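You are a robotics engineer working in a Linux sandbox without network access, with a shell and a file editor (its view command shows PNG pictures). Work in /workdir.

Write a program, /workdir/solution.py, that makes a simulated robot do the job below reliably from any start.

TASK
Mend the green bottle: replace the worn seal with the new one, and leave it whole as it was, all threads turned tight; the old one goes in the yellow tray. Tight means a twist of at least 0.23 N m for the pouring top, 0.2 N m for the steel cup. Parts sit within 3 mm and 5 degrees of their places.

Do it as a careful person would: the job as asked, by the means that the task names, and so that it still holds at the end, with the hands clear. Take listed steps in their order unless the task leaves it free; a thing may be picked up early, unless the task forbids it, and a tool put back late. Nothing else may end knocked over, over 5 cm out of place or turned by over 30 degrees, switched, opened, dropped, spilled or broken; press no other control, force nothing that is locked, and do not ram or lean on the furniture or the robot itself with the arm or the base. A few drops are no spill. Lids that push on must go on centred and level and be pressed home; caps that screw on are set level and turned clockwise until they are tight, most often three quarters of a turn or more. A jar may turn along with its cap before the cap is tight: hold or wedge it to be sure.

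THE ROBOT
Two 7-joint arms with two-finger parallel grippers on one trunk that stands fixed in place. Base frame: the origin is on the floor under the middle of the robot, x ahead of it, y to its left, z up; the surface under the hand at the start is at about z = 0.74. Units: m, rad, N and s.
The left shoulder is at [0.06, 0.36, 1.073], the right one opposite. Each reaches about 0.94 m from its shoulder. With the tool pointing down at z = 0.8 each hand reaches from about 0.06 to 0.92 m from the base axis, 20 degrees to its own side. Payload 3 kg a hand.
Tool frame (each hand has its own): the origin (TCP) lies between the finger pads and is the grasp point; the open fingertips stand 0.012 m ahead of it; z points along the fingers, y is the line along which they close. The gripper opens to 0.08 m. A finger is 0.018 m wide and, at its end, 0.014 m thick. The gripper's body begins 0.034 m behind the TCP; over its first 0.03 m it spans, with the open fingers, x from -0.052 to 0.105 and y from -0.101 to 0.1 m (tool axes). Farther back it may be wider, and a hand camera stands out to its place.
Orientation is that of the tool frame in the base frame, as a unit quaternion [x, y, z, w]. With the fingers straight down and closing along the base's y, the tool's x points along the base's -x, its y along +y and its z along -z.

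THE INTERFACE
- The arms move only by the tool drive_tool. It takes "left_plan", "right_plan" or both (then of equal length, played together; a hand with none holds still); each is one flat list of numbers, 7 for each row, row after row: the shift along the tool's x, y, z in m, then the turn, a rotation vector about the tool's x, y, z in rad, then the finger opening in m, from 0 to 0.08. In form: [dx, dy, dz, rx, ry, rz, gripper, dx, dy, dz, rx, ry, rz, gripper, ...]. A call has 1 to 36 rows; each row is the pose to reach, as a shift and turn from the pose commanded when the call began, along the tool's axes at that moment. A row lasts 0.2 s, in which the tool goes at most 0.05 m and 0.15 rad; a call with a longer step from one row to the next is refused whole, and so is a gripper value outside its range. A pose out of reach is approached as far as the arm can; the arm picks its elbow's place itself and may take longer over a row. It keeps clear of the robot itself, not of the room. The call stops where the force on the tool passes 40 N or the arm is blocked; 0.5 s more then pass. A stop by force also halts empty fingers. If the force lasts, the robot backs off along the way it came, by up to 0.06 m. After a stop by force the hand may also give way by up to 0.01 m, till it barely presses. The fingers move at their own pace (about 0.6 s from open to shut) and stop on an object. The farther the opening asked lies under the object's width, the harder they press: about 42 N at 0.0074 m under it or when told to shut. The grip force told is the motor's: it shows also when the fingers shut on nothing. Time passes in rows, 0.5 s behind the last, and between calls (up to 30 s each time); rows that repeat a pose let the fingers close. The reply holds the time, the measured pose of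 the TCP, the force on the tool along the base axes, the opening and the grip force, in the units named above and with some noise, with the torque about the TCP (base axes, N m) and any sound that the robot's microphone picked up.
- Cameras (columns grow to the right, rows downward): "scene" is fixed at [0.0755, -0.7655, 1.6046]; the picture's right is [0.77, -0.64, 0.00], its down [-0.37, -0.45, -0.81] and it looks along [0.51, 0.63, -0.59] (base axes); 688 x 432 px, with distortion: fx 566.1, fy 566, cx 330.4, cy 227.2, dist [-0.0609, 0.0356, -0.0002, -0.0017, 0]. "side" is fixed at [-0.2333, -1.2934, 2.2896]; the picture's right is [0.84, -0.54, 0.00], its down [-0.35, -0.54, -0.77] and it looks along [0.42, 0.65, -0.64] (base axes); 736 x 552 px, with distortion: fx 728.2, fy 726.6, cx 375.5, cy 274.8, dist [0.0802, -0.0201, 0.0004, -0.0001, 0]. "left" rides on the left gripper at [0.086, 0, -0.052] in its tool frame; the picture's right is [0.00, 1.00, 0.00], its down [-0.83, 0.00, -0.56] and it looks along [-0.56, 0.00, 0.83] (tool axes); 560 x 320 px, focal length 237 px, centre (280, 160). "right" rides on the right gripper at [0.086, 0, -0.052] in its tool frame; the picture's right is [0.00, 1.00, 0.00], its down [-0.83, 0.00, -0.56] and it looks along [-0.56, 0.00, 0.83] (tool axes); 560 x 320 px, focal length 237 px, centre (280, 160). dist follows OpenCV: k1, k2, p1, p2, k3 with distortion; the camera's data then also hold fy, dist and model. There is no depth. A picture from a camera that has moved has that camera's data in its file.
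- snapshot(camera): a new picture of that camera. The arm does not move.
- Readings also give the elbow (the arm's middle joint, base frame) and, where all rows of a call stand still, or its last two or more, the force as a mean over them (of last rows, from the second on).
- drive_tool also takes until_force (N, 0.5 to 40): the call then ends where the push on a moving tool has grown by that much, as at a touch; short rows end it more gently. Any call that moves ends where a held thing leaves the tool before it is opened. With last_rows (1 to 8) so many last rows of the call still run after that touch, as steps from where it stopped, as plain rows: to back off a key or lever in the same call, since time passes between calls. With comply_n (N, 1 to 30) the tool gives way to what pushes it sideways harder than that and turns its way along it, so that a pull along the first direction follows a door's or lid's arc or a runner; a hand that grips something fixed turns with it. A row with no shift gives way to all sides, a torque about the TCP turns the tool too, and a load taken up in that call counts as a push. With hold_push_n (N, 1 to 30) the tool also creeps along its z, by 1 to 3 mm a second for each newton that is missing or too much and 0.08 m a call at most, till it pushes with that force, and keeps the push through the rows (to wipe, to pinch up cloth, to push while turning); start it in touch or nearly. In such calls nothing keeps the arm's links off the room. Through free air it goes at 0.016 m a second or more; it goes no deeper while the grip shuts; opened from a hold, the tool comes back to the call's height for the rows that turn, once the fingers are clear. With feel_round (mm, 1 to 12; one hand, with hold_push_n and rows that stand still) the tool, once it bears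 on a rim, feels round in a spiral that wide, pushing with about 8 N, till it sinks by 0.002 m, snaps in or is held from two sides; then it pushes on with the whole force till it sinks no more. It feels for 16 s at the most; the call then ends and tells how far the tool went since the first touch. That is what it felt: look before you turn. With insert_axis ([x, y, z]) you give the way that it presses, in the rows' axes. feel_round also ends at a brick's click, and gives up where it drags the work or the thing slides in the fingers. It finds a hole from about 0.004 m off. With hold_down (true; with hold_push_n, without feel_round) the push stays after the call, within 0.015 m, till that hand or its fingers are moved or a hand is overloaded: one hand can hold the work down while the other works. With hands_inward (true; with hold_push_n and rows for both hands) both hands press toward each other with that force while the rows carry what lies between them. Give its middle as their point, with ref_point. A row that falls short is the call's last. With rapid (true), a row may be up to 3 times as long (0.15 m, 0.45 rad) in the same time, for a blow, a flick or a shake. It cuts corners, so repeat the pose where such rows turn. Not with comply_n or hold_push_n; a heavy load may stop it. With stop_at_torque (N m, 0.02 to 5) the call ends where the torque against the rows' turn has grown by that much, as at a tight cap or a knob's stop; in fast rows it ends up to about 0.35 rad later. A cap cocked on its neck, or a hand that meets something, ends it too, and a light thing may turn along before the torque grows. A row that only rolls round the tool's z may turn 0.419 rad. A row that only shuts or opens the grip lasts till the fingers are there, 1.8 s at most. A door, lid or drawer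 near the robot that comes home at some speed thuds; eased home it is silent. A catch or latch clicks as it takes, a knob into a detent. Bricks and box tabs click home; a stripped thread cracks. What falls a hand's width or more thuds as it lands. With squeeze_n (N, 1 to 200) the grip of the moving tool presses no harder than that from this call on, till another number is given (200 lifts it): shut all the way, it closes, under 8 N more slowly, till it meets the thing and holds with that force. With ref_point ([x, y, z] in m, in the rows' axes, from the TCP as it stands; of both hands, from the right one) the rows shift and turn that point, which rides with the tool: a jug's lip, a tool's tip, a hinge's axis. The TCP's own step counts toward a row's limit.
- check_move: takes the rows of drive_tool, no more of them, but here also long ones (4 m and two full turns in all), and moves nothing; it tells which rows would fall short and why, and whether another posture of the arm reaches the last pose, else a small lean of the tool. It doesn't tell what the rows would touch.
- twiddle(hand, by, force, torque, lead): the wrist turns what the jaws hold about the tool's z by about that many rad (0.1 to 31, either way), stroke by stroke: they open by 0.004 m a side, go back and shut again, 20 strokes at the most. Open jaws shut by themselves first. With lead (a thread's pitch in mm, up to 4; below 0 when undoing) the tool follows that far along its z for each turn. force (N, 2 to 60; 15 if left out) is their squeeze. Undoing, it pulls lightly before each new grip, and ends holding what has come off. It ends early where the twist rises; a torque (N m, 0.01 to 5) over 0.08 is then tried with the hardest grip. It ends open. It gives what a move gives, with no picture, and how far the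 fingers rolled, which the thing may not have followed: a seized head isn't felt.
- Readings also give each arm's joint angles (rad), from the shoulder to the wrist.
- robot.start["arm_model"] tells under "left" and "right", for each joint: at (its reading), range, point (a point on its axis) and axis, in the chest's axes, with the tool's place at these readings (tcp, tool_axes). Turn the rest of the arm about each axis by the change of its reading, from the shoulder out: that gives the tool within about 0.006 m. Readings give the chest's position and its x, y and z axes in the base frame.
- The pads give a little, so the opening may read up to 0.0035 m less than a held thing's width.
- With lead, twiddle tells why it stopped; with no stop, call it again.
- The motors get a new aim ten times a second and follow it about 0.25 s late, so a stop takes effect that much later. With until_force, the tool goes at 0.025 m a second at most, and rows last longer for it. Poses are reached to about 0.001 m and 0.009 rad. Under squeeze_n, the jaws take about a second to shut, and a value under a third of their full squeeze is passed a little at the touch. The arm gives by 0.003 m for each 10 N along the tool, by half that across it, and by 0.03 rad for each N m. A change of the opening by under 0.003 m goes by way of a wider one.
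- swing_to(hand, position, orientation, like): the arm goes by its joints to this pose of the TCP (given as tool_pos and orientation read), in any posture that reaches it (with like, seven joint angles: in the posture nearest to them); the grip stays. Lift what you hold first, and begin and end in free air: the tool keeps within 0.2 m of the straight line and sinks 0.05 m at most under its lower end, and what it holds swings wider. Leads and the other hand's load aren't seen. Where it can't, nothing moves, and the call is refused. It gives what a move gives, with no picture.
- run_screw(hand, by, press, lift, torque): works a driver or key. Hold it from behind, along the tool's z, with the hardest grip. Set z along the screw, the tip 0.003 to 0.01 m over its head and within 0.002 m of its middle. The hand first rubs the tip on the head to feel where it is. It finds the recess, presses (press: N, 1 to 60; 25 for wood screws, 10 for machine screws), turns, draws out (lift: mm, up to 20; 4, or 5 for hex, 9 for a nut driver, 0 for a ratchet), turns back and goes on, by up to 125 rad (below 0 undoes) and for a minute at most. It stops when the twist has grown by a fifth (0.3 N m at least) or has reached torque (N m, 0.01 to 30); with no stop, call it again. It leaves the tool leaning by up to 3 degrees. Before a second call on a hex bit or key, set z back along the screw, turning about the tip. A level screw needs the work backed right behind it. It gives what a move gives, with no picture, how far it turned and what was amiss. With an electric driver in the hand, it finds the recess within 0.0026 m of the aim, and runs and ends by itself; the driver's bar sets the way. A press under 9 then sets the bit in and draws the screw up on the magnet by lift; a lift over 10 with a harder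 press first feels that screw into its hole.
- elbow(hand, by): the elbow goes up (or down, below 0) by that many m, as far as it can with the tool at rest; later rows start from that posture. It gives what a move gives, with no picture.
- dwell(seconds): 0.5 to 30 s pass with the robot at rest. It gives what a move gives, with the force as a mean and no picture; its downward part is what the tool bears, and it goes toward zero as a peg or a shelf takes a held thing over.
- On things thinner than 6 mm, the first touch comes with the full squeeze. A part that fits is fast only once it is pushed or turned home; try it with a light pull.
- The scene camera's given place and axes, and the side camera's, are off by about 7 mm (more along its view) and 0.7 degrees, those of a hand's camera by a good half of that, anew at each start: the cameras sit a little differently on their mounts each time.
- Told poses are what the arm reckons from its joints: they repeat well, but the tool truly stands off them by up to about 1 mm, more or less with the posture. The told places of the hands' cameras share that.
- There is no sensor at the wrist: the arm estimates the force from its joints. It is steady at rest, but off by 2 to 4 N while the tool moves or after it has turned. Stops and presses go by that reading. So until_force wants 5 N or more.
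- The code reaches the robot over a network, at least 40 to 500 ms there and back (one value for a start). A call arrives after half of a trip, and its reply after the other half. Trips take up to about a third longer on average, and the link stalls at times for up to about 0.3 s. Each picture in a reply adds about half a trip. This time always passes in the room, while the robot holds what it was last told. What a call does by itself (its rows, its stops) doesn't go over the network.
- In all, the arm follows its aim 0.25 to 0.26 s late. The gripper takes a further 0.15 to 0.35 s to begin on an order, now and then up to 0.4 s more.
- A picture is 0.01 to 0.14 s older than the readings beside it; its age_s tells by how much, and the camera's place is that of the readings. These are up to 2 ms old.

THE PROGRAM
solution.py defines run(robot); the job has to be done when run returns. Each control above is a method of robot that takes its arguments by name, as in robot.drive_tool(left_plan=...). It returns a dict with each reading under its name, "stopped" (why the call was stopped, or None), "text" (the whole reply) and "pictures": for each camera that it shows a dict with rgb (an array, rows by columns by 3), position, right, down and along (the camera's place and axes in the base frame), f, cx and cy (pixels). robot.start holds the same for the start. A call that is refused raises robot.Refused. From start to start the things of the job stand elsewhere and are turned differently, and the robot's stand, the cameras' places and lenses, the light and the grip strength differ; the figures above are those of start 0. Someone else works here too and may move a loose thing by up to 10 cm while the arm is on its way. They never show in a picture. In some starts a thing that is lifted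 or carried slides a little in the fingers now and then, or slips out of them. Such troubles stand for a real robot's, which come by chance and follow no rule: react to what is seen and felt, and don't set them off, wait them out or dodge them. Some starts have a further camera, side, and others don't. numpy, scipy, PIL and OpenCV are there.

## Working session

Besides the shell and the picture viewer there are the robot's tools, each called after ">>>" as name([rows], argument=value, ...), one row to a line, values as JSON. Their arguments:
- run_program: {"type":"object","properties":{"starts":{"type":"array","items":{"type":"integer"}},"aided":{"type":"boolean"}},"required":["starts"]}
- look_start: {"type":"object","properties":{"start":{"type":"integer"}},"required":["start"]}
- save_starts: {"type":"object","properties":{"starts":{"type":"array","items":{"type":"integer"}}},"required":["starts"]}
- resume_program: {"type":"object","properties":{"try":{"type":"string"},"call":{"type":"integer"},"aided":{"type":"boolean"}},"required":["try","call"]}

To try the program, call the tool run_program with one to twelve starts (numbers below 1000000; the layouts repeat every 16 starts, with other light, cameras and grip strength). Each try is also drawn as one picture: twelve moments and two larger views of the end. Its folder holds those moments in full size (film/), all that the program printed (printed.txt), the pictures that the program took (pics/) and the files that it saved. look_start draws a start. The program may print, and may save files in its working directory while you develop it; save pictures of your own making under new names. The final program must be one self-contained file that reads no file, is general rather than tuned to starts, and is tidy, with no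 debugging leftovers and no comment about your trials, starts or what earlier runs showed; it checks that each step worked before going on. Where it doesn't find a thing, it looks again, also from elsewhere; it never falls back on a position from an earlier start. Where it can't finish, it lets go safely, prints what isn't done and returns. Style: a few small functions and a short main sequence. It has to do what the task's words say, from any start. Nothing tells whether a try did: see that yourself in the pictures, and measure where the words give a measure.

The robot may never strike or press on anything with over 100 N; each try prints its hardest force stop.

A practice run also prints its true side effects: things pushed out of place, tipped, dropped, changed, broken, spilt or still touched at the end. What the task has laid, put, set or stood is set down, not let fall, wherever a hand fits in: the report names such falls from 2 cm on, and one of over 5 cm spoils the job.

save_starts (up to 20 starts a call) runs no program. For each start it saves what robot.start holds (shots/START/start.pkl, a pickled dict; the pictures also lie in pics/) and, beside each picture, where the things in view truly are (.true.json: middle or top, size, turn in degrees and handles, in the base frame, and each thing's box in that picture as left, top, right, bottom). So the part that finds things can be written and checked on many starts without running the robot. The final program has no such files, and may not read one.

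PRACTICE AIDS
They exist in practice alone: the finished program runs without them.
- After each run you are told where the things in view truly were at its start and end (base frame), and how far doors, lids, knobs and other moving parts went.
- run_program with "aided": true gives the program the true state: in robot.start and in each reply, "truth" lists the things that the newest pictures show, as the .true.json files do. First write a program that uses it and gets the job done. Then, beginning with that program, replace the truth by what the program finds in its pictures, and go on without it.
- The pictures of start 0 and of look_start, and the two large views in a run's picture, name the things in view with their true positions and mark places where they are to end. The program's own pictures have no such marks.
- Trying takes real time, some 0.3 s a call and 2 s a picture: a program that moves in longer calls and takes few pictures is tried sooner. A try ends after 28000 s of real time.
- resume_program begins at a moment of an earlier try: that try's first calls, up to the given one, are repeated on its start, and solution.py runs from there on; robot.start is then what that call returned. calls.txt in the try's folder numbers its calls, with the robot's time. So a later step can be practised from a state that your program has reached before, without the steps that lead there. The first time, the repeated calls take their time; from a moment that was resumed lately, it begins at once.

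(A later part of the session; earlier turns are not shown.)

View /tmp/z.png

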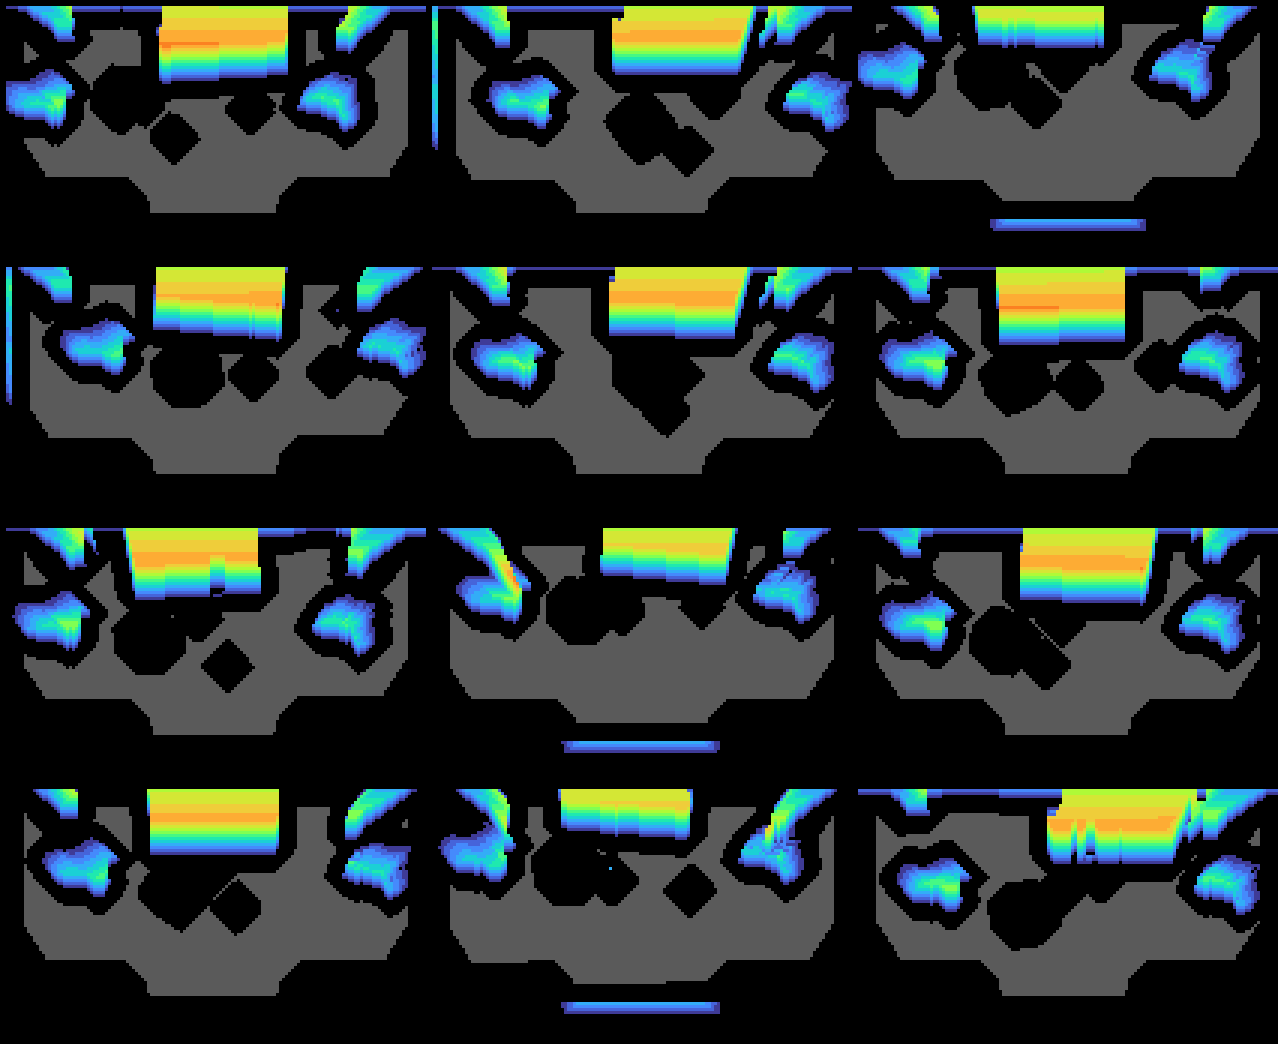

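```bash
cd /workdir && ls && cat build.sh && cat src/a_sight.py
```

```text
build.sh
dev
pics
runs
shots
solution.py
src
start0
#!/bin/sh
cd /workdir && cat src/a_sight.py src/b_arms.py src/c_job.py > dev/full.py
if [ "$1" = dev ]; then cat dev/full.py dev/hooks.py $2 > solution.py; else cp dev/full.py solution.py; fi
python -m pyflakes dev/full.py 2>/dev/null; python -c "import ast;ast.parse(open('/workdir/solution.py').read())"; wc -l dev/full.py
"""Replace the worn seal of the green vacuum bottle.

The right hand holds the bottle from the side while the left one works on it from above. Things are
found with the hand cameras, by laying the edges of their known shapes over the pictures.
A pose is (x, y, z, slope x, slope y): the middle of a thing's underside and the lean of its axis.
"""
import math
from collections import namedtuple

import cv2
import numpy as np
from scipy.ndimage import binary_erosion
from scipy.spatial.distance import cdist
from scipy.spatial.transform import Rotation

UP = np.array([0.0, 0.0, 1.0])
TABLE = 0.74
RANDOM = np.random.default_rng(0)

# ---------------------------------------------------------------- the things

# A tint weighs the step in log red, green and blue across an edge, from its right side to its left.
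PLAIN, PALE, DARK = (0, 0, 0), (-2.5, 0, 2.5), (-0.7, -0.7, -0.7)
GREEN, RED = (-3, 3, 0), (1.5, -1.5, 0)

# grip: TCP over the underside; seat: underside over the table when in place; tight: twist, N m.
# An edge is (radius, from height, to height, from, to, tint). It runs round the axis in quarter
# turns: 0 faces the camera, 1 and -1 lie on the outline, 2 is the far side.
Shape = namedtuple("Shape", "name radius height grip seat tight edges")


def ring_edges(tint):
    return ((0.0262, 0.01, 0.01, 1, 3, tint), (0.0262, 0, 0, -0.9, 0.9, tint),
            (0.021, 0.01, 0.01, 0.9, -0.9, tint), (0.021, 0, 0, 2.6, 1.4, tint),
            (0.0262, 0.01, 0.01, -1, 1, PLAIN), (0.021, 0.01, 0.01, 1, 3, PLAIN))


NEW_SEAL = Shape("new seal", 0.026, 0.01, 0.014, 0.115, 0, ring_edges(PALE))
WORN_SEAL = Shape("worn seal", 0.026, 0.01, 0.014, 0.115, 0, ring_edges(DARK))
TOP = Shape("pouring top", 0.026, 0.03, 0.019, 0.125, 0.23, (
    (0.023, 0.027, 0.027, 1.3, 2.7, DARK), (0.026, 0, 0, -0.9, 0.9, DARK),
    (0.026, 0.002, 0.022, 1, 1, DARK), (0.026, 0.022, 0.002, -1, -1, DARK),
    (0.0092, 0.027, 0.027, -1, 1, RED), (0.0092, 0.03, 0.03, 1, 3, RED), (0.0092, 0.03, 0.03, -1, 1, PLAIN),
    (0.026, 0.024, 0.024, -1, 1, PLAIN), (0.023, 0.027, 0.027, -1, 1, PLAIN)))
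CUP = Shape("steel cup", 0.03, 0.051, 0.034, 0.115, 0.2, (
    (0.0271, 0.051, 0.051, 1.2, 2.8, PALE), (0.03, 0.0477, 0.0477, -1, 1, PALE),
    (0.0271, 0.051, 0.051, -1, 1, PLAIN), (0.03, 0, 0, -0.9, 0.9, PLAIN),
    (0.03, 0.004, 0.044, 1, 1, PLAIN), (0.03, 0.044, 0.004, -1, -1, PLAIN)))
NECK = Shape("neck", 0.02, 0.022, 0, 0.115, 0, (
    (0.0158, 0.022, 0.022, -1, 1, DARK), (0.0158, 0.022, 0.022, 1, 3, DARK),
    (0.02, 0.0205, 0.0205, -1, 1, PLAIN)))
BOTTLE = Shape("bottle", 0.03, 0.166, 0.06, 0, 0, (
    (0.028, 0.01, 0.105, 1, 1, GREEN), (0.028, 0.105, 0.01, -1, -1, GREEN),
    (0.03, 0.108, 0.108, 0.9, -0.9, GREEN), (0.028, 0.008, 0.008, -0.9, 0.9, GREEN)))
TRAY_SIZE, TRAY_RIM, TRAY_FLOOR = (0.1, 0.12), 0.022, 0.004

# The ends of a finger pad's edges, from the middle of its face; the first four have it on their left.
PAD_EDGES = np.array([
    [(9, 8.5, 9.6), (9, 0, 9.6)], [(9, 9.4, -4), (9, 9.4, 8.5)], [(-9, 0.33, 0), (-9, 0.33, -5)],
    [(-7, 8.65, -5.3), (7, 8.65, -5.3)], [(9, 1, -5.3), (9, 8, -5.3)], [(9, 14.5, -4), (9, 14.5, 8)],
    [(-9, 1, -5.3), (-9, 8, -5.3)]]) / 1000


def at(point, z):
    return np.array([point[0], point[1], z], float)


def upright(point, z):
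    return np.array([point[0], point[1], z, 0, 0], float)


def apart(a, b):
    return math.hypot(a[0] - b[0], a[1] - b[1])


def tilt(pose):
    return math.degrees(math.atan(math.hypot(*pose[3:])))


def heading(angle):
    return np.array([math.cos(angle), math.sin(angle), 0.0])


def unit(vectors):
    return vectors / (np.linalg.norm(vectors, axis=-1, keepdims=True) + 1e-9)


def grid(*ticks):
    return np.stack(np.meshgrid(*ticks, indexing="ij"), axis=-1)


# ---------------------------------------------------------------- seeing

class View:
    """A picture with the place and axes (right, down, along) of its camera."""

    def __init__(self, picture, eye, axes):
        self.eye, self.axes, self.focal = eye, axes, picture["f"]
        self.centre = np.float32([picture["cx"], picture["cy"]]) - 0.5
        rgb = cv2.GaussianBlur(picture["rgb"].astype(np.float32), (0, 0), 0.8) + 6
        self.logs = np.log(rgb)
        self.shade = rgb / cv2.GaussianBlur(rgb.mean(axis=2), (0, 0), 15)[..., None]

    def project(self, points):
        local = ((points - self.eye) @ self.axes.T).astype(np.float32)
        scale = self.focal / np.maximum(local[..., 2:], 0.005)
        return local[..., :2] * scale + self.centre, scale

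    def sample(self, image, pixels):
        rows = pixels.reshape(len(pixels), -1, 2)
        values = cv2.remap(image, rows, None, cv2.INTER_LINEAR, borderValue=(math.nan,) * 3)
        return values.reshape(pixels.shape[:-1] + image.shape[2:])

    def hues(self, points):
        """Log red over green and green over blue at these points, less those of the table's wood."""
        hues = self.logs[..., :2] - self.logs[..., 1:]
        woody = np.all((hues > (0.08, 0.2)) & (hues < (0.7, 1.0)), axis=2)
        wood = np.median(hues[woody], axis=0) if woody.any() else np.float32(math.nan)
        return self.sample(hues - wood, self.project(points)[0])

    def _steps(self, image, curves, reach):
        pixels, scale = self.project(curves)
        along = np.gradient(pixels, axis=-2)
        across = unit(along)[..., ::-1] * np.float32([1, -1]) * np.maximum(reach * scale, 1)
        steps = self.sample(image, pixels + across) - self.sample(image, pixels - across)
        weight = np.linalg.norm(along, axis=-1) ** 0.5
        return np.nan_to_num(steps), weight / (weight.sum(axis=(1, 2), keepdims=True) + 1e-9)

    def likeness(self, curves, tints, reach):
        """For each set of curves: how well the colours on their two sides fit the tints, up to 1."""
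        tinted = tints.any(axis=1)
        steps, share = self._steps(self.logs, curves[:, tinted], reach)
        match = np.einsum("ncpk,ck->ncp", steps, tints[tinted].astype(np.float32))
        return (np.clip(match, -1, 1) * share).sum(axis=(1, 2))

    def sharpness(self, curves, reach=0):
        """For each set of curves: how much of them lies on edges of the picture, up to 1."""
        steps, share = self._steps(self.shade, curves, reach)
        return (np.tanh(np.linalg.norm(steps, axis=-1) / 0.4) * share).sum(axis=(1, 2))

    def fit(self, draw, guess, spread, tints=None):
        """Cross-entropy search, coarse to fine, for the numbers that draw() turns into the best curves."""
        cover = spread.T @ spread
        for count, blur in [(5000, 1), (1500, 0.7), (800, 0.5), (500, 0.35)] + [(300, 0)] * 7:
            trials = RANDOM.multivariate_normal(guess, cover, count)
            curves = draw(trials)
            if blur and tints is not None:
                score = self.sharpness(curves, 0.002 * blur) + self.likeness(curves, tints, 0.002 * blur)
            else:
                score = self.sharpness(curves, 0.001 * blur)
            best = trials[np.argsort(score)[-30:]]
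            guess, cover = best.mean(axis=0), 1.2 * np.cov(best.T) + 0.2 * cover
        return guess


def draw_shape(shape, poses, eye, count=15):
    """The shape's edges at each pose, as seen from the eye: points by pose, edge and place along it."""
    radius, low, high, first, last = np.array([edge[:5] for edge in shape.edges]).T
    axis = unit(np.column_stack([poses[:, 3:], np.ones(len(poses))]))
    sideways = np.cross(axis, eye - poses[:, :3])
    frames = np.stack([np.cross(unit(sideways), axis), unit(sideways), axis], axis=1)
    beyond = np.arcsin(np.minimum(radius / (np.linalg.norm(sideways, axis=1)[:, None] + 1e-9), 1))
    angle = np.linspace(first, last, count, axis=1) * math.pi / 2
    angle = (angle - beyond[..., None] * np.sin(angle)).astype(np.float32)
    local = np.stack([radius[:, None] * np.cos(angle), radius[:, None] * np.sin(angle),
                      np.broadcast_to(np.linspace(low, high, count, axis=1), angle.shape)], axis=-1)
    return local @ frames[:, None] + poses[:, None, None, :3]


def tints_of(shape):
    return np.array([edge[5] for edge in shape.edges])


def spot(shape, views, xs, ys, z, taken=()):
    """The upright pose on this grid, away from taken places, that looks most like the shape; its score."""
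    poses = grid(xs, ys, [z], [0], [0]).reshape(len(xs), len(ys), 5)
    maps = []
    for view in views:
        scores = [view.likeness(draw_shape(shape, row, view.eye, 7), tints_of(shape), 0.0025) for row in poses]
        maps.append(cv2.GaussianBlur(cv2.dilate(np.array(scores), np.ones((3, 3))), (3, 3), 0.5))
    scores = np.sort(maps, axis=0)[-2:].mean(axis=0)
    for place in taken:
        scores[np.linalg.norm(poses[..., :2] - place[:2], axis=-1) < 0.04] = -1
    return poses.reshape(-1, 5)[scores.argmax()], scores.max()


def measure(shape, view, guess, spread):
    """The pose near the guess that fits the view best, and how like the shape it looks there."""
    pose = view.fit(lambda poses: draw_shape(shape, poses, view.eye), guess, np.diag(spread), tints_of(shape))
    return pose, view.likeness(draw_shape(shape, pose[None], view.eye), tints_of(shape), 0.0015)[0]


def calibrate(picture, eye, axes, opening):
    """How far a hand camera sits off its told mount (x, y, z, roll), from where it sees the finger pads."""
    pad = np.linspace(PAD_EDGES[:, 0], PAD_EDGES[:, 1], 9, axis=1) + (0, opening / 2, 0)
    pads = np.concatenate([pad, pad[:, ::-1] * (1, -1, 1)])

    def draw(errors):
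        rolls = Rotation.from_rotvec(errors[:, 3:] * axes[2]).as_matrix()
        return (pads - eye - errors[:, None, None, :3]) @ rolls[:, None] + eye

    tints = np.array(([DARK] * 4 + [PLAIN] * 3) * 2)
    return View(picture, eye, axes).fit(draw, np.zeros(4), np.diag([0.005, 0.004, 0.005, 0.005]), tints)


def find_tray(views):
    """The corners of the tray's rim: the yellow patch that is most nearly an oblong of its size."""
    cells = grid(np.arange(0.3, 1.0, 0.002), np.arange(-0.7, 0.7, 0.002), [TABLE + TRAY_RIM])[:, :, 0]
    best, corners = 0.3, None
    for view in views:
        hues = view.hues(cells)
        yellow = (hues[..., 1] - hues[..., 0] > 0.3) & (hues[..., 0] > -0.4) & (hues[..., 1] > 0.1)
        yellow = cv2.morphologyEx(yellow.astype(np.uint8), cv2.MORPH_OPEN, np.ones((3, 3)))
        for patch in cv2.findContours(yellow, cv2.RETR_EXTERNAL, cv2.CHAIN_APPROX_SIMPLE)[0]:
            box = cv2.minAreaRect(patch)
            misfit = np.abs(np.sort(box[1]) * 0.002 / TRAY_SIZE - 1).sum()
            misfit += 2 * (1 - cv2.contourArea(patch) / max(np.prod(box[1]), 1))
            if misfit < best:
                best, corners = misfit, cells[0, 0] + np.pad(cv2.boxPoints(box)[:, ::-1] * 0.002, ((0, 0), (0, 1)))
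    return corners


def map_table(views):
    """Places with bare wood all round them, and points on whatever else stands on the table.

    What no two views show as wood is taken to be solid, rising from its near edge like a heap or an easel.
    """
    cells = grid(np.arange(0.3, 1.05, 0.01), np.arange(-0.7, 0.7, 0.01), TABLE + np.arange(0.005, 0.25, 0.015))
    strangeness = np.array([np.linalg.norm(view.hues(cells), axis=-1) for view in views])
    bare = (strangeness < 0.2).sum(axis=0) >= 2
    solid = ~bare & ((strangeness >= 0.2).sum(axis=0) >= 2)
    for layer in range(1, solid.shape[2]):
        solid[..., layer] &= solid[..., layer - 1] & np.pad(solid[:-1, :, layer - 1], ((1, 0), (0, 0)))
    return cells[:, :, 0][binary_erosion(bare[..., 0], iterations=6)], cells[solid & ~binary_erosion(solid)]
```

```bash
cd /workdir && cat src/b_arms.py
```

```text
# ---------------------------------------------------------------- the arms

OPEN, TRAVEL_HEIGHT, LOOKOUT_HEIGHT = 0.08, TABLE + 0.22, TABLE + 0.34
CAMERA_EYE = np.array([0.0863, 0, -0.0522])
CAMERA_AXES = np.array([[0, 1, 0], [-0.8271, 0, -0.5621], [-0.5621, 0, 0.8271]])

# Balls (x, y, z, radius) that fill a finger, from the middle of its pad, and the rest of the hand.
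FINGER = np.array([(0, 8, 4, 8), (0, 9, -8, 10), (0, 12, -22, 13)]) / 1000
BODY = np.array([(0, y, -67, 33) for y in range(-70, 71, 35)] + [(0, y, -52, 19) for y in range(-84, 85, 28)]
                + [(-34, 0, -68, 22), (55, 0, -75, 15), (86, 0, -56, 24), (0, 0, -130, 62), (0, 0, -200, 55)]) / 1000


class Mishap(Exception):
    """A step went wrong; it can be tried again."""


def aim_at(point, yaw=0.0, lean=0.0):
    """An aim is (x, y, z, lean, roll, yaw); its angles are 0 with the fingers down, closing along y."""
    return np.array([*point[:3], lean, 0, yaw], float)


def turn_of(aim):
    return Rotation.from_euler("yxz", [math.pi - aim[3], aim[4], aim[5]])


def shifted(aim, shift):
    return aim + np.pad(shift, (0, 3))


def backed(aim, distance):
    return shifted(aim, turn_of(aim).apply([0, 0, -distance]))


def raised(aim):
    return shifted(aim, max(TRAVEL_HEIGHT - aim[2], 0) * UP)


def balls(points, radius):
    points = np.reshape(points, (-1, 3))
    return np.column_stack([points, np.full(len(points), radius)])


def gap_between(these, those):
    return (cdist(these[:, :3], those[:, :3]) - these[:, 3:] - those[:, 3]).min()


class Hand:
    """One arm with its gripper and camera. Both hands share the robot's latest readings."""

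    def __init__(self, robot, readings, name, side):
        self.robot, self.readings, self.name, self.side = robot, readings, name, side
        self.shoulder = np.array([0.06, 0.36 * side, 1.073])
        self.eye, self.axes = CAMERA_EYE, CAMERA_AXES
        self.opening, self.load, self.yaw = OPEN, None, 0.0

    def call(self, control, **arguments):
        """Use one of the robot's controls; returns why it was stopped, if it was."""
        try:
            self.readings.update(getattr(self.robot, control)(**arguments))
        except self.robot.Refused as refusal:
            raise Mishap(f"{control} was refused: {refusal}") from refusal
        return self.readings["stopped"]

    def read(self, key):
        return np.array(self.readings[f"{self.name}_{key}"])

    def aim(self):
        """Where the hand is; its yaw is counted on from the last one, through half turns too."""
        pitch, roll, yaw = Rotation.from_quat(self.read("orientation")).as_euler("yxz")
        self.yaw += math.remainder(yaw - self.yaw, math.tau)
        return np.array([*self.read("tool_pos"), math.remainder(math.pi - pitch, math.tau), roll, self.yaw])

    def go(self, *aims, step=0.045, turn=0.13, **options):
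        """Move straight from aim to aim; tells whether a stop that was asked for ended the move."""
        rows = [self.aim()]
        for aim in aims:
            change = aim - rows[-1]
            count = math.ceil(max(np.linalg.norm(change[:3]) / step, np.linalg.norm(change[3:]) / turn, 1))
            rows.extend(np.linspace(rows[-1], aim, count + 1)[1:])
        for first in range(1, len(rows), 24):
            here = self.aim()
            into_tool = turn_of(here).inv()
            plan = [float(number) for row in rows[first:first + 24] for number in (
                *into_tool.apply(row[:3] - here[:3]), *(into_tool * turn_of(row)).as_rotvec(), self.opening)]
            stopped = self.call("drive_tool", **{f"{self.name}_plan": plan}, **options)
            if stopped and options.keys() & {"until_force", "stop_at_torque", "feel_round"}:
                return True
            if stopped:
                raise Mishap(f"the {self.name} hand was stopped: {stopped}")
        return False

    def travel(self, aim):
        """Go up, over the things on the table, and down to the aim."""
        self.go(raised(self.aim()), raised(aim), aim)

    def park(self):
        self.travel(aim_at((0.42, 0.5 * self.side, LOOKOUT_HEIGHT)))

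    def swing(self, aim, posture):
        stopped = self.call("swing_to", hand=self.name, position=aim[:3].tolist(),
                            orientation=turn_of(aim).as_quat().tolist(), like=list(posture))
        self.yaw = aim[5]
        if stopped:
            raise Mishap(f"the {self.name} arm was stopped: {stopped}")

    def open(self, opening=OPEN):
        self.opening, self.load = opening, None
        self.go(self.aim(), squeeze_n=200)

    def grip(self, shape, squeeze):
        """Shut the fingers; tells whether they met something as wide as the shape."""
        self.opening = 0.0
        self.go(self.aim(), squeeze_n=squeeze)
        return self.holds(shape)

    def holds(self, shape):
        return -0.005 < self.read("grip_width") - 2 * shape.radius < 0.003

    def shoot(self):
        self.call("dwell", seconds=0.5)
        self.call("snapshot", camera=self.name)
        return self.readings["pictures"][self.name], self.aim()

    def view(self, picture, aim):
        return View(picture, aim[:3] + turn_of(aim).apply(self.eye), turn_of(aim).apply(self.axes))

    def look(self):
        return self.view(*self.shoot())

    def look_round(self, aside):
        """Views of the table from a row of places over it; they also serve to calibrate the camera."""
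        self.open()
        shots = []
        for x, lean in ((0.38, 0.0), (0.5, -0.15), (0.66, -0.3)):
            self.travel(aim_at((x, aside * self.side, LOOKOUT_HEIGHT), lean=lean))
            shots.append(self.shoot())
        self.park()
        error = np.median([calibrate(picture, CAMERA_EYE, CAMERA_AXES, OPEN) for picture, _ in shots], axis=0)
        self.eye = CAMERA_EYE + error[:3]
        self.axes = Rotation.from_rotvec(error[3] * CAMERA_AXES[2]).apply(CAMERA_AXES)
        return [self.view(*shot) for shot in shots]

    def see_load(self):
        """The pose of the part in the fingers, which may have slid or swung between them."""
        view, here = self.look(), self.aim()
        x, y = heading(here[5])[:2], heading(here[5] + math.pi / 2)[:2]
        spread = np.array([[*0.002 * x, 0, 0, 0], [*0.0004 * y, 0, 0, 0], [0, 0, 0.005, 0, 0],
                           [0, 0, 0, *0.1 * x], [0, 0, 0, *0.02 * y]])
        guess = upright(here, here[2] - self.load.grip - 0.002)
        return view.fit(lambda poses: draw_shape(self.load, poses, view.eye), guess, spread)

    def bearing(self, point):
        return math.atan2(point[1] - self.shoulder[1], point[0] - self.shoulder[0])

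    def wrist(self, aim):
        along = turn_of(aim).apply(UP)
        flange = aim[:3] - 0.207 * along
        return flange + 0.088 * unit(np.cross(np.cross(along, self.shoulder - flange), along))

    def reaches(self, aim):
        return 0.22 < np.linalg.norm(self.wrist(aim) - self.shoulder) < 0.712

    def bulk(self, aim, opening):
        """Balls that fill the fingers, the hand and the forearm at this aim."""
        finger = FINGER + (0, opening / 2, 0, 0)
        hand = np.vstack([finger, finger * (1, -1, 1, 1), BODY])
        hand[:, :3] = turn_of(aim).apply(hand[:, :3]) + aim[:3]
        wrist = self.wrist(aim)
        back = unit(self.shoulder - wrist)
        inward = self.side * unit(np.cross(back, turn_of(aim).apply(UP)))
        forearm = wrist + grid(np.arange(0, 0.25, 0.05), [0, 0.04, 0.085]) @ [back, inward]
        return np.vstack([hand, balls(forearm, 0.052)])

    def clearance(self, aims, opening, obstacles):
        """The least gap to the obstacles at these aims; none where out of reach or too near the table."""
        if not all(self.reaches(aim) for aim in aims):
            return 0
        bulks = np.array([self.bulk(aim, opening) for aim in aims])
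        body = bulks[:, 2 * len(FINGER):]
        return gap_between(np.vstack(bulks), obstacles) if (body[..., 2] - body[..., 3]).min() > TABLE + 0.004 else 0
```

```bash
cd /workdir && cat src/c_job.py
```

```text
# ---------------------------------------------------------------- the bench

THREAD, RISE = 2 * math.tau, 0.006      # a cap's whole thread: its angle and its height
STROKE, NIP = math.radians(110), math.radians(4)
FIRM, GIVE = 0.45, 0.03                 # the twist aimed at, N m; an arm's give, rad for each N m
SQUEEZE = 25
LEAST_GAP = 0.002
HOLD_LEAN = math.radians(-85)
SIDE_AIM = aim_at((0.45, -0.3, TABLE + 0.27), math.radians(245), HOLD_LEAN)
SIDE_POSTURE = (-0.25, 0.15, 0.1, 2.6, 1.8, 1.35, 0.38)


class Bench:
    """The two hands and what is known of the things on the table."""

    def __init__(self, robot):
        readings = dict(robot.start)
        self.worker, self.holder = Hand(robot, readings, "left", 1), Hand(robot, readings, "right", -1)
        self.upright_posture = self.holder.read("joint angles").tolist()
        self.loose = {BOTTLE: None, NEW_SEAL: None}             # poses; None till a thing is found
        self.fitted = {WORN_SEAL: 0, TOP: THREAD, CUP: THREAD}  # on the bottle, and how far screwed on
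        self.tray = self.room = self.clutter = self.home = None
        self.decoys = []                                        # places where a thing only seemed to be
        self.blocked = []                                       # aims that the hand didn't get to
        self.mishaps = 0

    def known(self, but=None):
        return {shape: pose for shape, pose in self.loose.items() if pose is not None and shape is not but}

    def obstacles(self, hand, but, near):
        """Balls on all that the hand has to keep clear of round this place."""
        other = self.holder if hand is self.worker else self.worker
        rim = np.linspace(self.tray, np.roll(self.tray, 1, axis=0), 20) - 0.003 * UP
        found = [balls(self.clutter, 0.003), balls(rim, 0.003), other.bulk(other.aim(), OPEN)]
        found = np.vstack(found + [bulk_of(shape, pose) for shape, pose in self.known(but).items()])
        return found[np.linalg.norm(found[:, :2] - near[:2], axis=1) < 0.45]

    def outermost(self):
        """The cap that is on the outside of the bottle, or its neck."""
        return next((cap for cap in (CUP, TOP) if cap in self.fitted), NECK)

    def work_yaw(self):
        """The worker's yaw at the bottle, with its camera on the side away from the holder."""
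        return self.holder.aim()[5] - math.tau


def bulk_of(shape, pose):
    wall = [at(pose, pose[2] + height) + (shape.radius - 0.004) * heading(angle)
            for height in np.arange(shape.height - 0.004, 0, -0.01) for angle in np.arange(0, math.tau, 0.35)]
    return balls(wall, 0.004)


def survey(bench, both=True):
    """Look over the table for the tray and all things that are missing; with both hands, map it too."""
    aside = (0.2, 0.2, 0.32, 0.1)[bench.mishaps % 4]
    if both:
        withdraw_holder(bench)
    views = bench.worker.look_round(aside) + (bench.holder.look_round(aside) if both else [])
    for shape in [shape for shape, pose in bench.loose.items() if pose is None]:
        pose, score = spot(shape, views, np.arange(0.3, 1.0, 0.005), np.arange(-0.65, 0.65, 0.005), TABLE,
                           [*bench.known().values(), *bench.decoys])
        bench.loose[shape] = pose if score > 0.42 else None
    tray = find_tray(views)
    bench.tray = bench.tray if tray is None else tray
    if bench.tray is None or bench.loose[BOTTLE] is None:
        raise Mishap("the tray or the bottle isn't seen")
    if both:
        bench.room, clutter = map_table(views)
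        for place, radius in [(pose, 0.045) for pose in bench.known().values()] + [(bench.tray.mean(axis=0), 0.09)]:
            clutter = clutter[np.linalg.norm(clutter[:, :2] - place[:2], axis=1) > radius]
        bench.clutter = clutter


def find(bench, shape):
    """The pose of a loose thing; a missing one is looked for with the free hand first, then with both."""
    for both in (False, True):
        if bench.loose[shape] is None:
            survey(bench, both)
    if bench.loose[shape] is None:
        raise Mishap(f"the {shape.name} isn't seen")
    return bench.loose[shape]


def recheck(bench, hand, shape):
    """A close look at a loose thing; a mishap if it isn't where it was thought to be."""
    view, before, span = hand.look(), bench.loose[shape], np.arange(-0.12, 0.12, 0.003)
    guess, _ = spot(shape, [view], before[0] + span, before[1] + span, before[2], bench.known(shape).values())
    spread = (0.004, 0.004, 0, 0, 0) if shape is BOTTLE else (0.004, 0.004, 0.003, 0.08, 0.08)
    pose, likeness = measure(shape, view, guess, spread)
    if likeness < 0.45:
        bench.loose[shape] = None
        bench.decoys = bench.decoys[-2:] + [before]
        raise Mishap(f"the {shape.name} isn't where it was")
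    if pose[2] < TABLE + 0.003:
        pose[2] = TABLE
    bench.loose[shape] = pose
    if apart(pose, before) > 0.012:
        raise Mishap(f"the {shape.name} lies {apart(pose, before):.3f} m from where it was")
    return pose


# ---------------------------------------------------------------- holding the bottle

def side_aim(bottle, azimuth):
    return aim_at(at(bottle, TABLE + BOTTLE.grip) - 0.002 * heading(azimuth), azimuth + math.pi, HOLD_LEAN)


def choose_azimuth(bench, bottle):
    """The direction from which the holder gets at the bottle best."""
    holder, obstacles, options = bench.holder, bench.obstacles(bench.holder, BOTTLE, bottle), []
    for change in np.radians(np.arange(-24, 25, 6)):
        azimuth = holder.bearing(bottle) + math.radians(38) + change
        path = [shifted(side_aim(bottle, azimuth), -back * heading(azimuth)) for back in np.arange(0, 0.12, 0.022)]
        gap = holder.clearance(path, OPEN, obstacles)
        if gap > LEAST_GAP:
            options.append((0.01 / gap + 2 * abs(change) + 0.2 * bench.mishaps * RANDOM.random(), azimuth))
    if not options:
        raise Mishap("there is no room to take hold of the bottle")
    return min(options)[1]


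def hold_bottle(bench):
    """Grip the bottle from the side, and bring it within the worker's reach."""
    holder = bench.holder
    if holder.load is BOTTLE:
        return
    bench.worker.park()
    azimuth = choose_azimuth(bench, find(bench, BOTTLE))
    if holder.aim()[3] > -1:
        holder.travel(aim_at(SIDE_AIM))
        holder.swing(SIDE_AIM, SIDE_POSTURE)
    holder.open()
    holder.travel(shifted(side_aim(bench.loose[BOTTLE], azimuth), -0.11 * heading(azimuth)))
    for back in (0.06, 0):
        bottle = recheck(bench, holder, BOTTLE)
        holder.go(shifted(side_aim(bottle, azimuth), -back * heading(azimuth)), step=0.012)
    if not holder.grip(BOTTLE, 200):
        raise Mishap("the bottle isn't in the hand")
    holder.load = BOTTLE
    bench.home = bottle if bench.home is None else bench.home
    make_room(bench)


def slide_bottle(bench, place):
    holder, shift = bench.holder, at(place - bench.loose[BOTTLE][:len(place)], 0)
    if np.linalg.norm(shift) > 0.003:
        start, bench.loose[BOTTLE] = holder.aim(), upright(place, TABLE)
        holder.go(shifted(start, 0.002 * UP), shifted(start, shift + 0.002 * UP), shifted(start, shift), step=0.008)


def slide_is_clear(bench, shift):
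    holder, bottle = bench.holder, bench.loose[BOTTLE]
    obstacles, shares = bench.obstacles(holder, BOTTLE, bottle), (0.33, 0.67, 1)
    swept = np.vstack([bulk_of(BOTTLE, bottle[:3] + share * shift) for share in shares])
    path = [shifted(holder.aim(), share * shift) for share in shares]
    return min(gap_between(swept, obstacles), holder.clearance(path, OPEN, obstacles)) > LEAST_GAP


def make_room(bench, crowded=None):
    """Slide the held bottle as little as will do: into the worker's reach, and away from a crowded part."""
    bottle, span = bench.loose[BOTTLE], np.linspace(-0.14, 0.14, 29)
    for shift in sorted(grid(span, span, [0]).reshape(-1, 3), key=np.linalg.norm):
        place = bottle[:3] + shift
        suits = apart(place, bench.worker.shoulder) < 0.765 and (crowded is None or apart(place, crowded) > 0.15)
        if suits and (np.linalg.norm(shift) < 0.001 or slide_is_clear(bench, shift)):
            return slide_bottle(bench, place)
    raise Mishap("there is no room to move the bottle")


def release_bottle(bench):
    """Open the holder if it is down at the bottle, and take it back and up."""
    holder = bench.holder
    here = holder.aim()
    if here[3] < -1 and here[2] < TRAVEL_HEIGHT - 0.01:
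        bottle, ahead = bench.loose[BOTTLE], heading(here[5] - math.pi)
        back = 0 if bottle is None else np.clip(0.07 - (bottle[:3] - here[:3]) @ ahead, 0, 0.08)
        holder.open()
        holder.go(shifted(here, -back * ahead), step=0.015)
        holder.go(raised(holder.aim()))


def withdraw_holder(bench):
    """Take the holder out of the way, with its fingers pointing down."""
    release_bottle(bench)
    if bench.holder.aim()[3] < -1:
        bench.holder.travel(SIDE_AIM)
        bench.holder.swing(aim_at(SIDE_AIM), bench.upright_posture)
    bench.holder.park()


# ---------------------------------------------------------------- picking and putting

def opening_for(part):
    return 2 * part.radius + 0.012


def grip_aim(part, pose, yaw, lean):
    """The aim that has the tips of the pads round a part, clear of what it lies on."""
    tips = aim_at(at(pose, pose[2] + part.grip - 0.007 + 0.004 * abs(math.sin(lean))), yaw, lean)
    return shifted(tips, -turn_of(tips).apply([0.009 * math.sin(lean), 0, 0.007]))


def best_grip(bench, hand, part, pose, level=0.0):
    """The cost and aim of the roomiest way to have the hand round a part, leaning as near to level as can be."""
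    obstacles, best = bench.obstacles(hand, part, pose), (math.inf, None)
    for swing in np.radians(np.arange(-100, 191, 15)):
        yaw = hand.bearing(pose) - hand.side * swing
        cost = 0.15 * abs(swing - 0.8) + 3 * abs(heading(yaw + math.pi / 2)[:2] @ pose[3:])
        cost += 0.15 * min(bench.mishaps, 3) * RANDOM.random()
        cost += 2 * sum(apart(aim, pose) < 0.03 and abs(aim[5] - yaw) < 0.4 for aim in bench.blocked)
        for lean in np.radians([0, 10, -10, 18, -18, 24, -24, 30, -30, 38, -38]):
            aim = grip_aim(part, pose, yaw, level + lean)
            if cost + 2.5 * abs(lean) < best[0]:
                gap = hand.clearance([aim, backed(aim, 0.035), backed(aim, 0.07)], opening_for(part), obstacles)
                if gap > LEAST_GAP and cost + 2.5 * abs(lean) + 0.01 / gap < best[0]:
                    best = cost + 2.5 * abs(lean) + 0.01 / gap, aim
    return best


def choose_grip(bench, part):
    """The hand and aim to pick a loose part with; the holder, then the bottle, make way if they must."""
    pose = find(bench, part)
    if bench.holder.load is BOTTLE:
        cost, aim = best_grip(bench, bench.worker, part, pose)
        if cost < 2.5:
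            return bench.worker, aim
    for crowded in (False, True):
        if crowded:
            hold_bottle(bench)
            make_room(bench, pose)
        withdraw_holder(bench)
        bench.worker.park()
        options = [(*best_grip(bench, hand, part, pose), hand) for hand in (bench.worker, bench.holder)]
        cost, aim, hand = min(options, key=lambda option: option[0])
        if cost < 3 or (aim is not None and (crowded or apart(pose, bench.loose[BOTTLE]) > 0.14)):
            return hand, aim
    raise Mishap(f"there is no room to pick up the {part.name}")


def pick(bench, part):
    """Lift a loose part from the table; returns the hand that has it."""
    hand, aim = choose_grip(bench, part)
    hand.open(opening_for(part))
    hand.travel(backed(aim, 0.07))
    aim = grip_aim(part, recheck(bench, hand, part), aim[5], aim[3])
    hand.go(backed(aim, 0.03))
    aim = grip_aim(part, recheck(bench, hand, part), aim[5], aim[3])
    hand.go(backed(aim, 0.025), aim, step=0.003, until_force=8)
    if np.linalg.norm((hand.aim() - aim)[:3]) > 0.006:
        bench.blocked.append(aim)
        raise Mishap(f"the fingers didn't get round the {part.name}")
    if not hand.grip(part, SQUEEZE):
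        raise Mishap(f"the {part.name} isn't in the hand")
    hand.load = part
    del bench.loose[part]
    hand.go(backed(hand.aim(), 0.04), step=0.015)
    return hand


def lower(hand, pose, place, clear):
    """Centre the load, now at this pose, over a place and let it down; returns the aim that would have it there."""
    end = shifted(hand.aim(), place[:3] - pose[:3])
    hand.go(shifted(end, clear * UP), step=0.005)
    hand.go(shifted(end, clear * UP), shifted(end, -0.003 * UP), step=0.002, until_force=7)
    if not hand.holds(hand.load):
        raise Mishap(f"the {hand.load.name} left the fingers")
    return end


def put_down(bench, hand, place, aim):
    part = hand.load
    hand.travel(shifted(aim, 0.03 * UP))
    end = lower(hand, hand.see_load(), place, 0.009)
    if hand.aim()[2] > end[2] + 0.012:
        raise Mishap(f"the {part.name} didn't reach the table")
    hand.open(opening_for(part))
    bench.loose[part] = place
    hand.go(backed(hand.aim(), 0.07), step=0.02)
    recheck(bench, hand, part)


def put_aside(bench, hand):
    """Set the load on a free place at the worker's side of the bottle."""
    bottle, level = bench.loose[BOTTLE], hand.aim()[3]
    wish = (0.44, max(bottle[1] + 0.17, 0.12))
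    shunned = [(bottle, 0.17), (bench.tray.mean(axis=0), 0.15)] + [(pose, 0.11) for pose in bench.known().values()]
    for place in sorted(bench.room, key=lambda place: apart(place, wish)):
        place = upright(place, TABLE)
        free = place[0] > 0.39 and place[1] > bottle[1] + 0.08 and all(apart(place, p) > r for p, r in shunned)
        if free and all(each.reaches(aim_at(place)) for each in (hand, bench.worker)):
            _, aim = best_grip(bench, hand, hand.load, place, level)
            if aim is not None and abs(aim[3] - level) < 0.01:
                return put_down(bench, hand, place, aim)
    raise Mishap(f"there is no room to put down the {hand.load.name}")


# ---------------------------------------------------------------- working on the bottle

def sight_bottle(bench):
    """Look down on the held bottle and note its axis; tells whether what should be outermost sits in place."""
    worker, shape, axis = bench.worker, bench.outermost(), bench.loose[BOTTLE]
    guess = upright(axis, TABLE + shape.seat)
    worker.open()
    worker.travel(aim_at(at(axis, guess[2] + shape.height + 0.045), bench.work_yaw()))
    pose, likeness = measure(shape, worker.look(), guess, (0.003, 0.003, 0 if shape is NECK else 0.002, 0, 0))
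    if likeness < (0.22 if shape is CUP else 0.55) or apart(pose, axis) > 0.008:
        return False
    bench.loose[BOTTLE] = upright(pose, TABLE)
    return abs(pose[2] - guess[2]) < 0.003


def regrip(bench, part, yaw, squeeze):
    """Grip a part on the bottle anew at this yaw; if it isn't there, it counts as missing."""
    worker = bench.worker
    height = TABLE + part.seat + part.grip
    if part.tight:
        height += RISE * np.clip(1 - bench.fitted[part] / THREAD, 0, 1)
    if worker.opening == 0:
        worker.open(opening_for(part))
    above = at(bench.loose[BOTTLE], max(worker.aim()[2], height))
    worker.go(aim_at(above, worker.aim()[5]), aim_at(above, yaw), turn=0.39)
    if above[2] > height + 0.003:
        worker.open(opening_for(part))
        worker.go(aim_at(at(above, height), yaw), step=0.006)
    if not worker.grip(part, squeeze):
        del bench.fitted[part]
        bench.loose[part] = None
        raise Mishap(f"the {part.name} isn't on the bottle")


def screw(bench, cap, angle, **options):
    """Turn the gripped cap clockwise by the angle, following its thread; tells whether it was stopped."""
    start = bench.worker.aim()
    stopped = bench.worker.go(start - angle * np.array([0, 0, RISE / THREAD, 0, 0, 1]), **options)
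    bench.fitted[cap] += start[5] - bench.worker.aim()[5]
    return stopped


def take_off(bench, part):
    """Unscrew a part as far as need be and lift it off; a light pull tells whether it is free."""
    hold_bottle(bench)
    sight_bottle(bench)
    worker, yaw = bench.worker, bench.work_yaw()
    for _ in range(14 if part.tight else 3):
        if part.tight:
            regrip(bench, part, yaw - STROKE / 2, 200)
            screw(bench, part, -STROKE, turn=0.39)
        else:
            regrip(bench, part, yaw, SQUEEZE)
        if bench.fitted[part] <= 0 and not worker.go(shifted(worker.aim(), 0.04 * UP), step=0.003, until_force=12):
            worker.load = part
            del bench.fitted[part]
            return worker
    raise Mishap(f"the {part.name} doesn't come off")


def seat(bench, part):
    """Carry the part in the worker's hand to the bottle and let it down on its seat, or on its thread."""
    worker, below = bench.worker, bench.outermost()
    rim = TABLE + below.seat + below.height
    place = at(bench.loose[BOTTLE], TABLE + part.seat + (RISE if part.tight else 0))
    worker.travel(aim_at(at(place, rim + 0.018 + part.grip), bench.work_yaw() + (STROKE / 2 if part.tight else 0)))
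    pose = worker.see_load()
    if tilt(pose) > 3.5:
        raise Mishap(f"the {part.name} hangs askew in the fingers")
    end = lower(worker, pose, place, rim + 0.005 - place[2])
    if worker.aim()[2] > end[2] + 0.0025:
        worker.go(worker.aim(), worker.aim(), hold_push_n=8, feel_round=3)
    if abs(worker.aim()[2] - end[2]) > 0.0035 or not worker.holds(part):
        raise Mishap(f"the {part.name} doesn't go down on its seat")
    worker.load, bench.fitted[part] = None, 0


def nip(bench, cap):
    """Turn the gripped cap in short steps till it is firm, and let go. The holder's give tells the twist."""
    slack = loaded = bench.holder.aim()[5]
    for _ in range(round(STROKE / NIP)):
        screw(bench, cap, NIP)
        loaded = min(loaded, bench.holder.aim()[5])
        if slack - loaded > FIRM * GIVE:
            break
    bench.worker.open(opening_for(cap))
    return (bench.holder.aim()[5] - loaded) / GIVE


def tighten(bench, cap):
    """Screw a seated cap down till it is well over tight; returns the twist that it bore."""
    squeeze, stiff = 22, False
    for stroke in range(12):
        if stiff or bench.fitted[cap] + STROKE > THREAD - 0.4:
            twist = nip(bench, cap)
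            if twist > 1.4 * cap.tight:
                return twist
            squeeze, stiff = squeeze + 4, False
        else:
            stiff = screw(bench, cap, STROKE, turn=0.39 if stroke else 0.13, stop_at_torque=FIRM)
        regrip(bench, cap, bench.work_yaw() + STROKE / 2, squeeze)
    raise Mishap(f"the {cap.name} doesn't get tight")


# ---------------------------------------------------------------- the steps

def take(bench, part):
    return take_off(bench, part) if part in bench.fitted else pick(bench, part)


def lay_aside(bench, part):
    put_aside(bench, take(bench, part))


def tray_aim(bench, part):
    """The middle of the tray's floor and the worker's aim for it; the holder makes way if it must."""
    place = upright(bench.tray.mean(axis=0), TABLE + TRAY_FLOOR)
    cost, aim = best_grip(bench, bench.worker, part, place)
    if cost > 4:
        withdraw_holder(bench)
        cost, aim = best_grip(bench, bench.worker, part, place)
    if aim is None:
        raise Mishap("there is no room for the hand at the tray")
    return place, aim


def in_tray(bench, part):
    return part in bench.loose and apart(find(bench, part), bench.tray.mean(axis=0)) < 0.035


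def discard(bench, part):
    if in_tray(bench, part):
        return
    if take(bench, part) is not bench.worker:
        raise Mishap(f"the {part.name} has to change hands")
    _, aim = tray_aim(bench, part)
    bench.worker.travel(raised(aim))
    tray = find_tray([bench.worker.look()])
    if tray is None:
        put_aside(bench, bench.worker)
        survey(bench)
        raise Mishap("the tray wasn't seen from above")
    bench.tray = tray
    put_down(bench, bench.worker, *tray_aim(bench, part))
    if not in_tray(bench, part):
        raise Mishap(f"the {part.name} isn't in the tray")


def put_on(bench, part):
    if part in bench.fitted:
        lay_aside(bench, part)
    find(bench, part)
    hold_bottle(bench)
    if not sight_bottle(bench):
        raise Mishap(f"the {bench.outermost().name} isn't seen in its place")
    if pick(bench, part) is not bench.worker or bench.holder.load is None or abs(bench.worker.aim()[3]) > 0.05:
        raise Mishap(f"the {part.name} has to be laid ready first")
    seat(bench, part)
    if part.tight:
        print(f"The {part.name} bears a twist of {tighten(bench, part):.2f} N m.")
    if not sight_bottle(bench):
        raise Mishap(f"the {part.name} isn't seen in its place")


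def stand_clear(bench):
    """Bring the bottle back to where it stood and take the hands away."""
    bench.worker.park()
    if bench.holder.load is BOTTLE and slide_is_clear(bench, at(bench.home - bench.loose[BOTTLE], 0)):
        slide_bottle(bench, bench.home)
    release_bottle(bench)


def free_hands(bench):
    """After a mishap: set down what is still held, and note what has gone from the fingers."""
    if bench.holder.load is None or not bench.holder.holds(BOTTLE):
        release_bottle(bench)
    for hand in (bench.worker, bench.holder):
        part = hand.load
        if part is not BOTTLE and part and hand.holds(part):
            hand.go(raised(hand.aim()), step=0.01)
            put_aside(bench, hand)
        elif part is not BOTTLE:
            if part and bench.holder.load is BOTTLE and apart(hand.aim(), bench.loose[BOTTLE]) < 0.02:
                bench.fitted[part] = 0
            elif part:
                bench.loose[part] = None
            hand.open(max(hand.opening, min(hand.read("grip_width") + 0.012, OPEN)))
            hand.go(raised(hand.aim()), step=0.02)


def persist(bench, step, *parts):
    """Do a step, starting it afresh after each mishap; tells whether it got done."""
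    for bench.mishaps in range(10):
        try:
            if bench.mishaps:
                free_hands(bench)
            step(bench, *parts)
            return True
        except Mishap as mishap:
            print(f"Trying again: {mishap}.")
    return False


STEPS = (
    ("find the things", survey),
    ("lay the new seal ready", lay_aside, NEW_SEAL),
    ("take off the steel cup", lay_aside, CUP),
    ("take off the pouring top", lay_aside, TOP),
    ("put the worn seal in the tray", discard, WORN_SEAL),
    ("fit the new seal", put_on, NEW_SEAL),
    ("screw on the pouring top", put_on, TOP),
    ("screw on the steel cup", put_on, CUP),
)


def run(robot):
    bench = Bench(robot)
    for number, (_, *step) in enumerate(STEPS):
        if not persist(bench, *step):
            print("Not done:", "; ".join(name for name, *_ in STEPS[number:]))
            persist(bench, free_hands)
            break
    else:
        print("The bottle is mended.")
    persist(bench, stand_clear)
```

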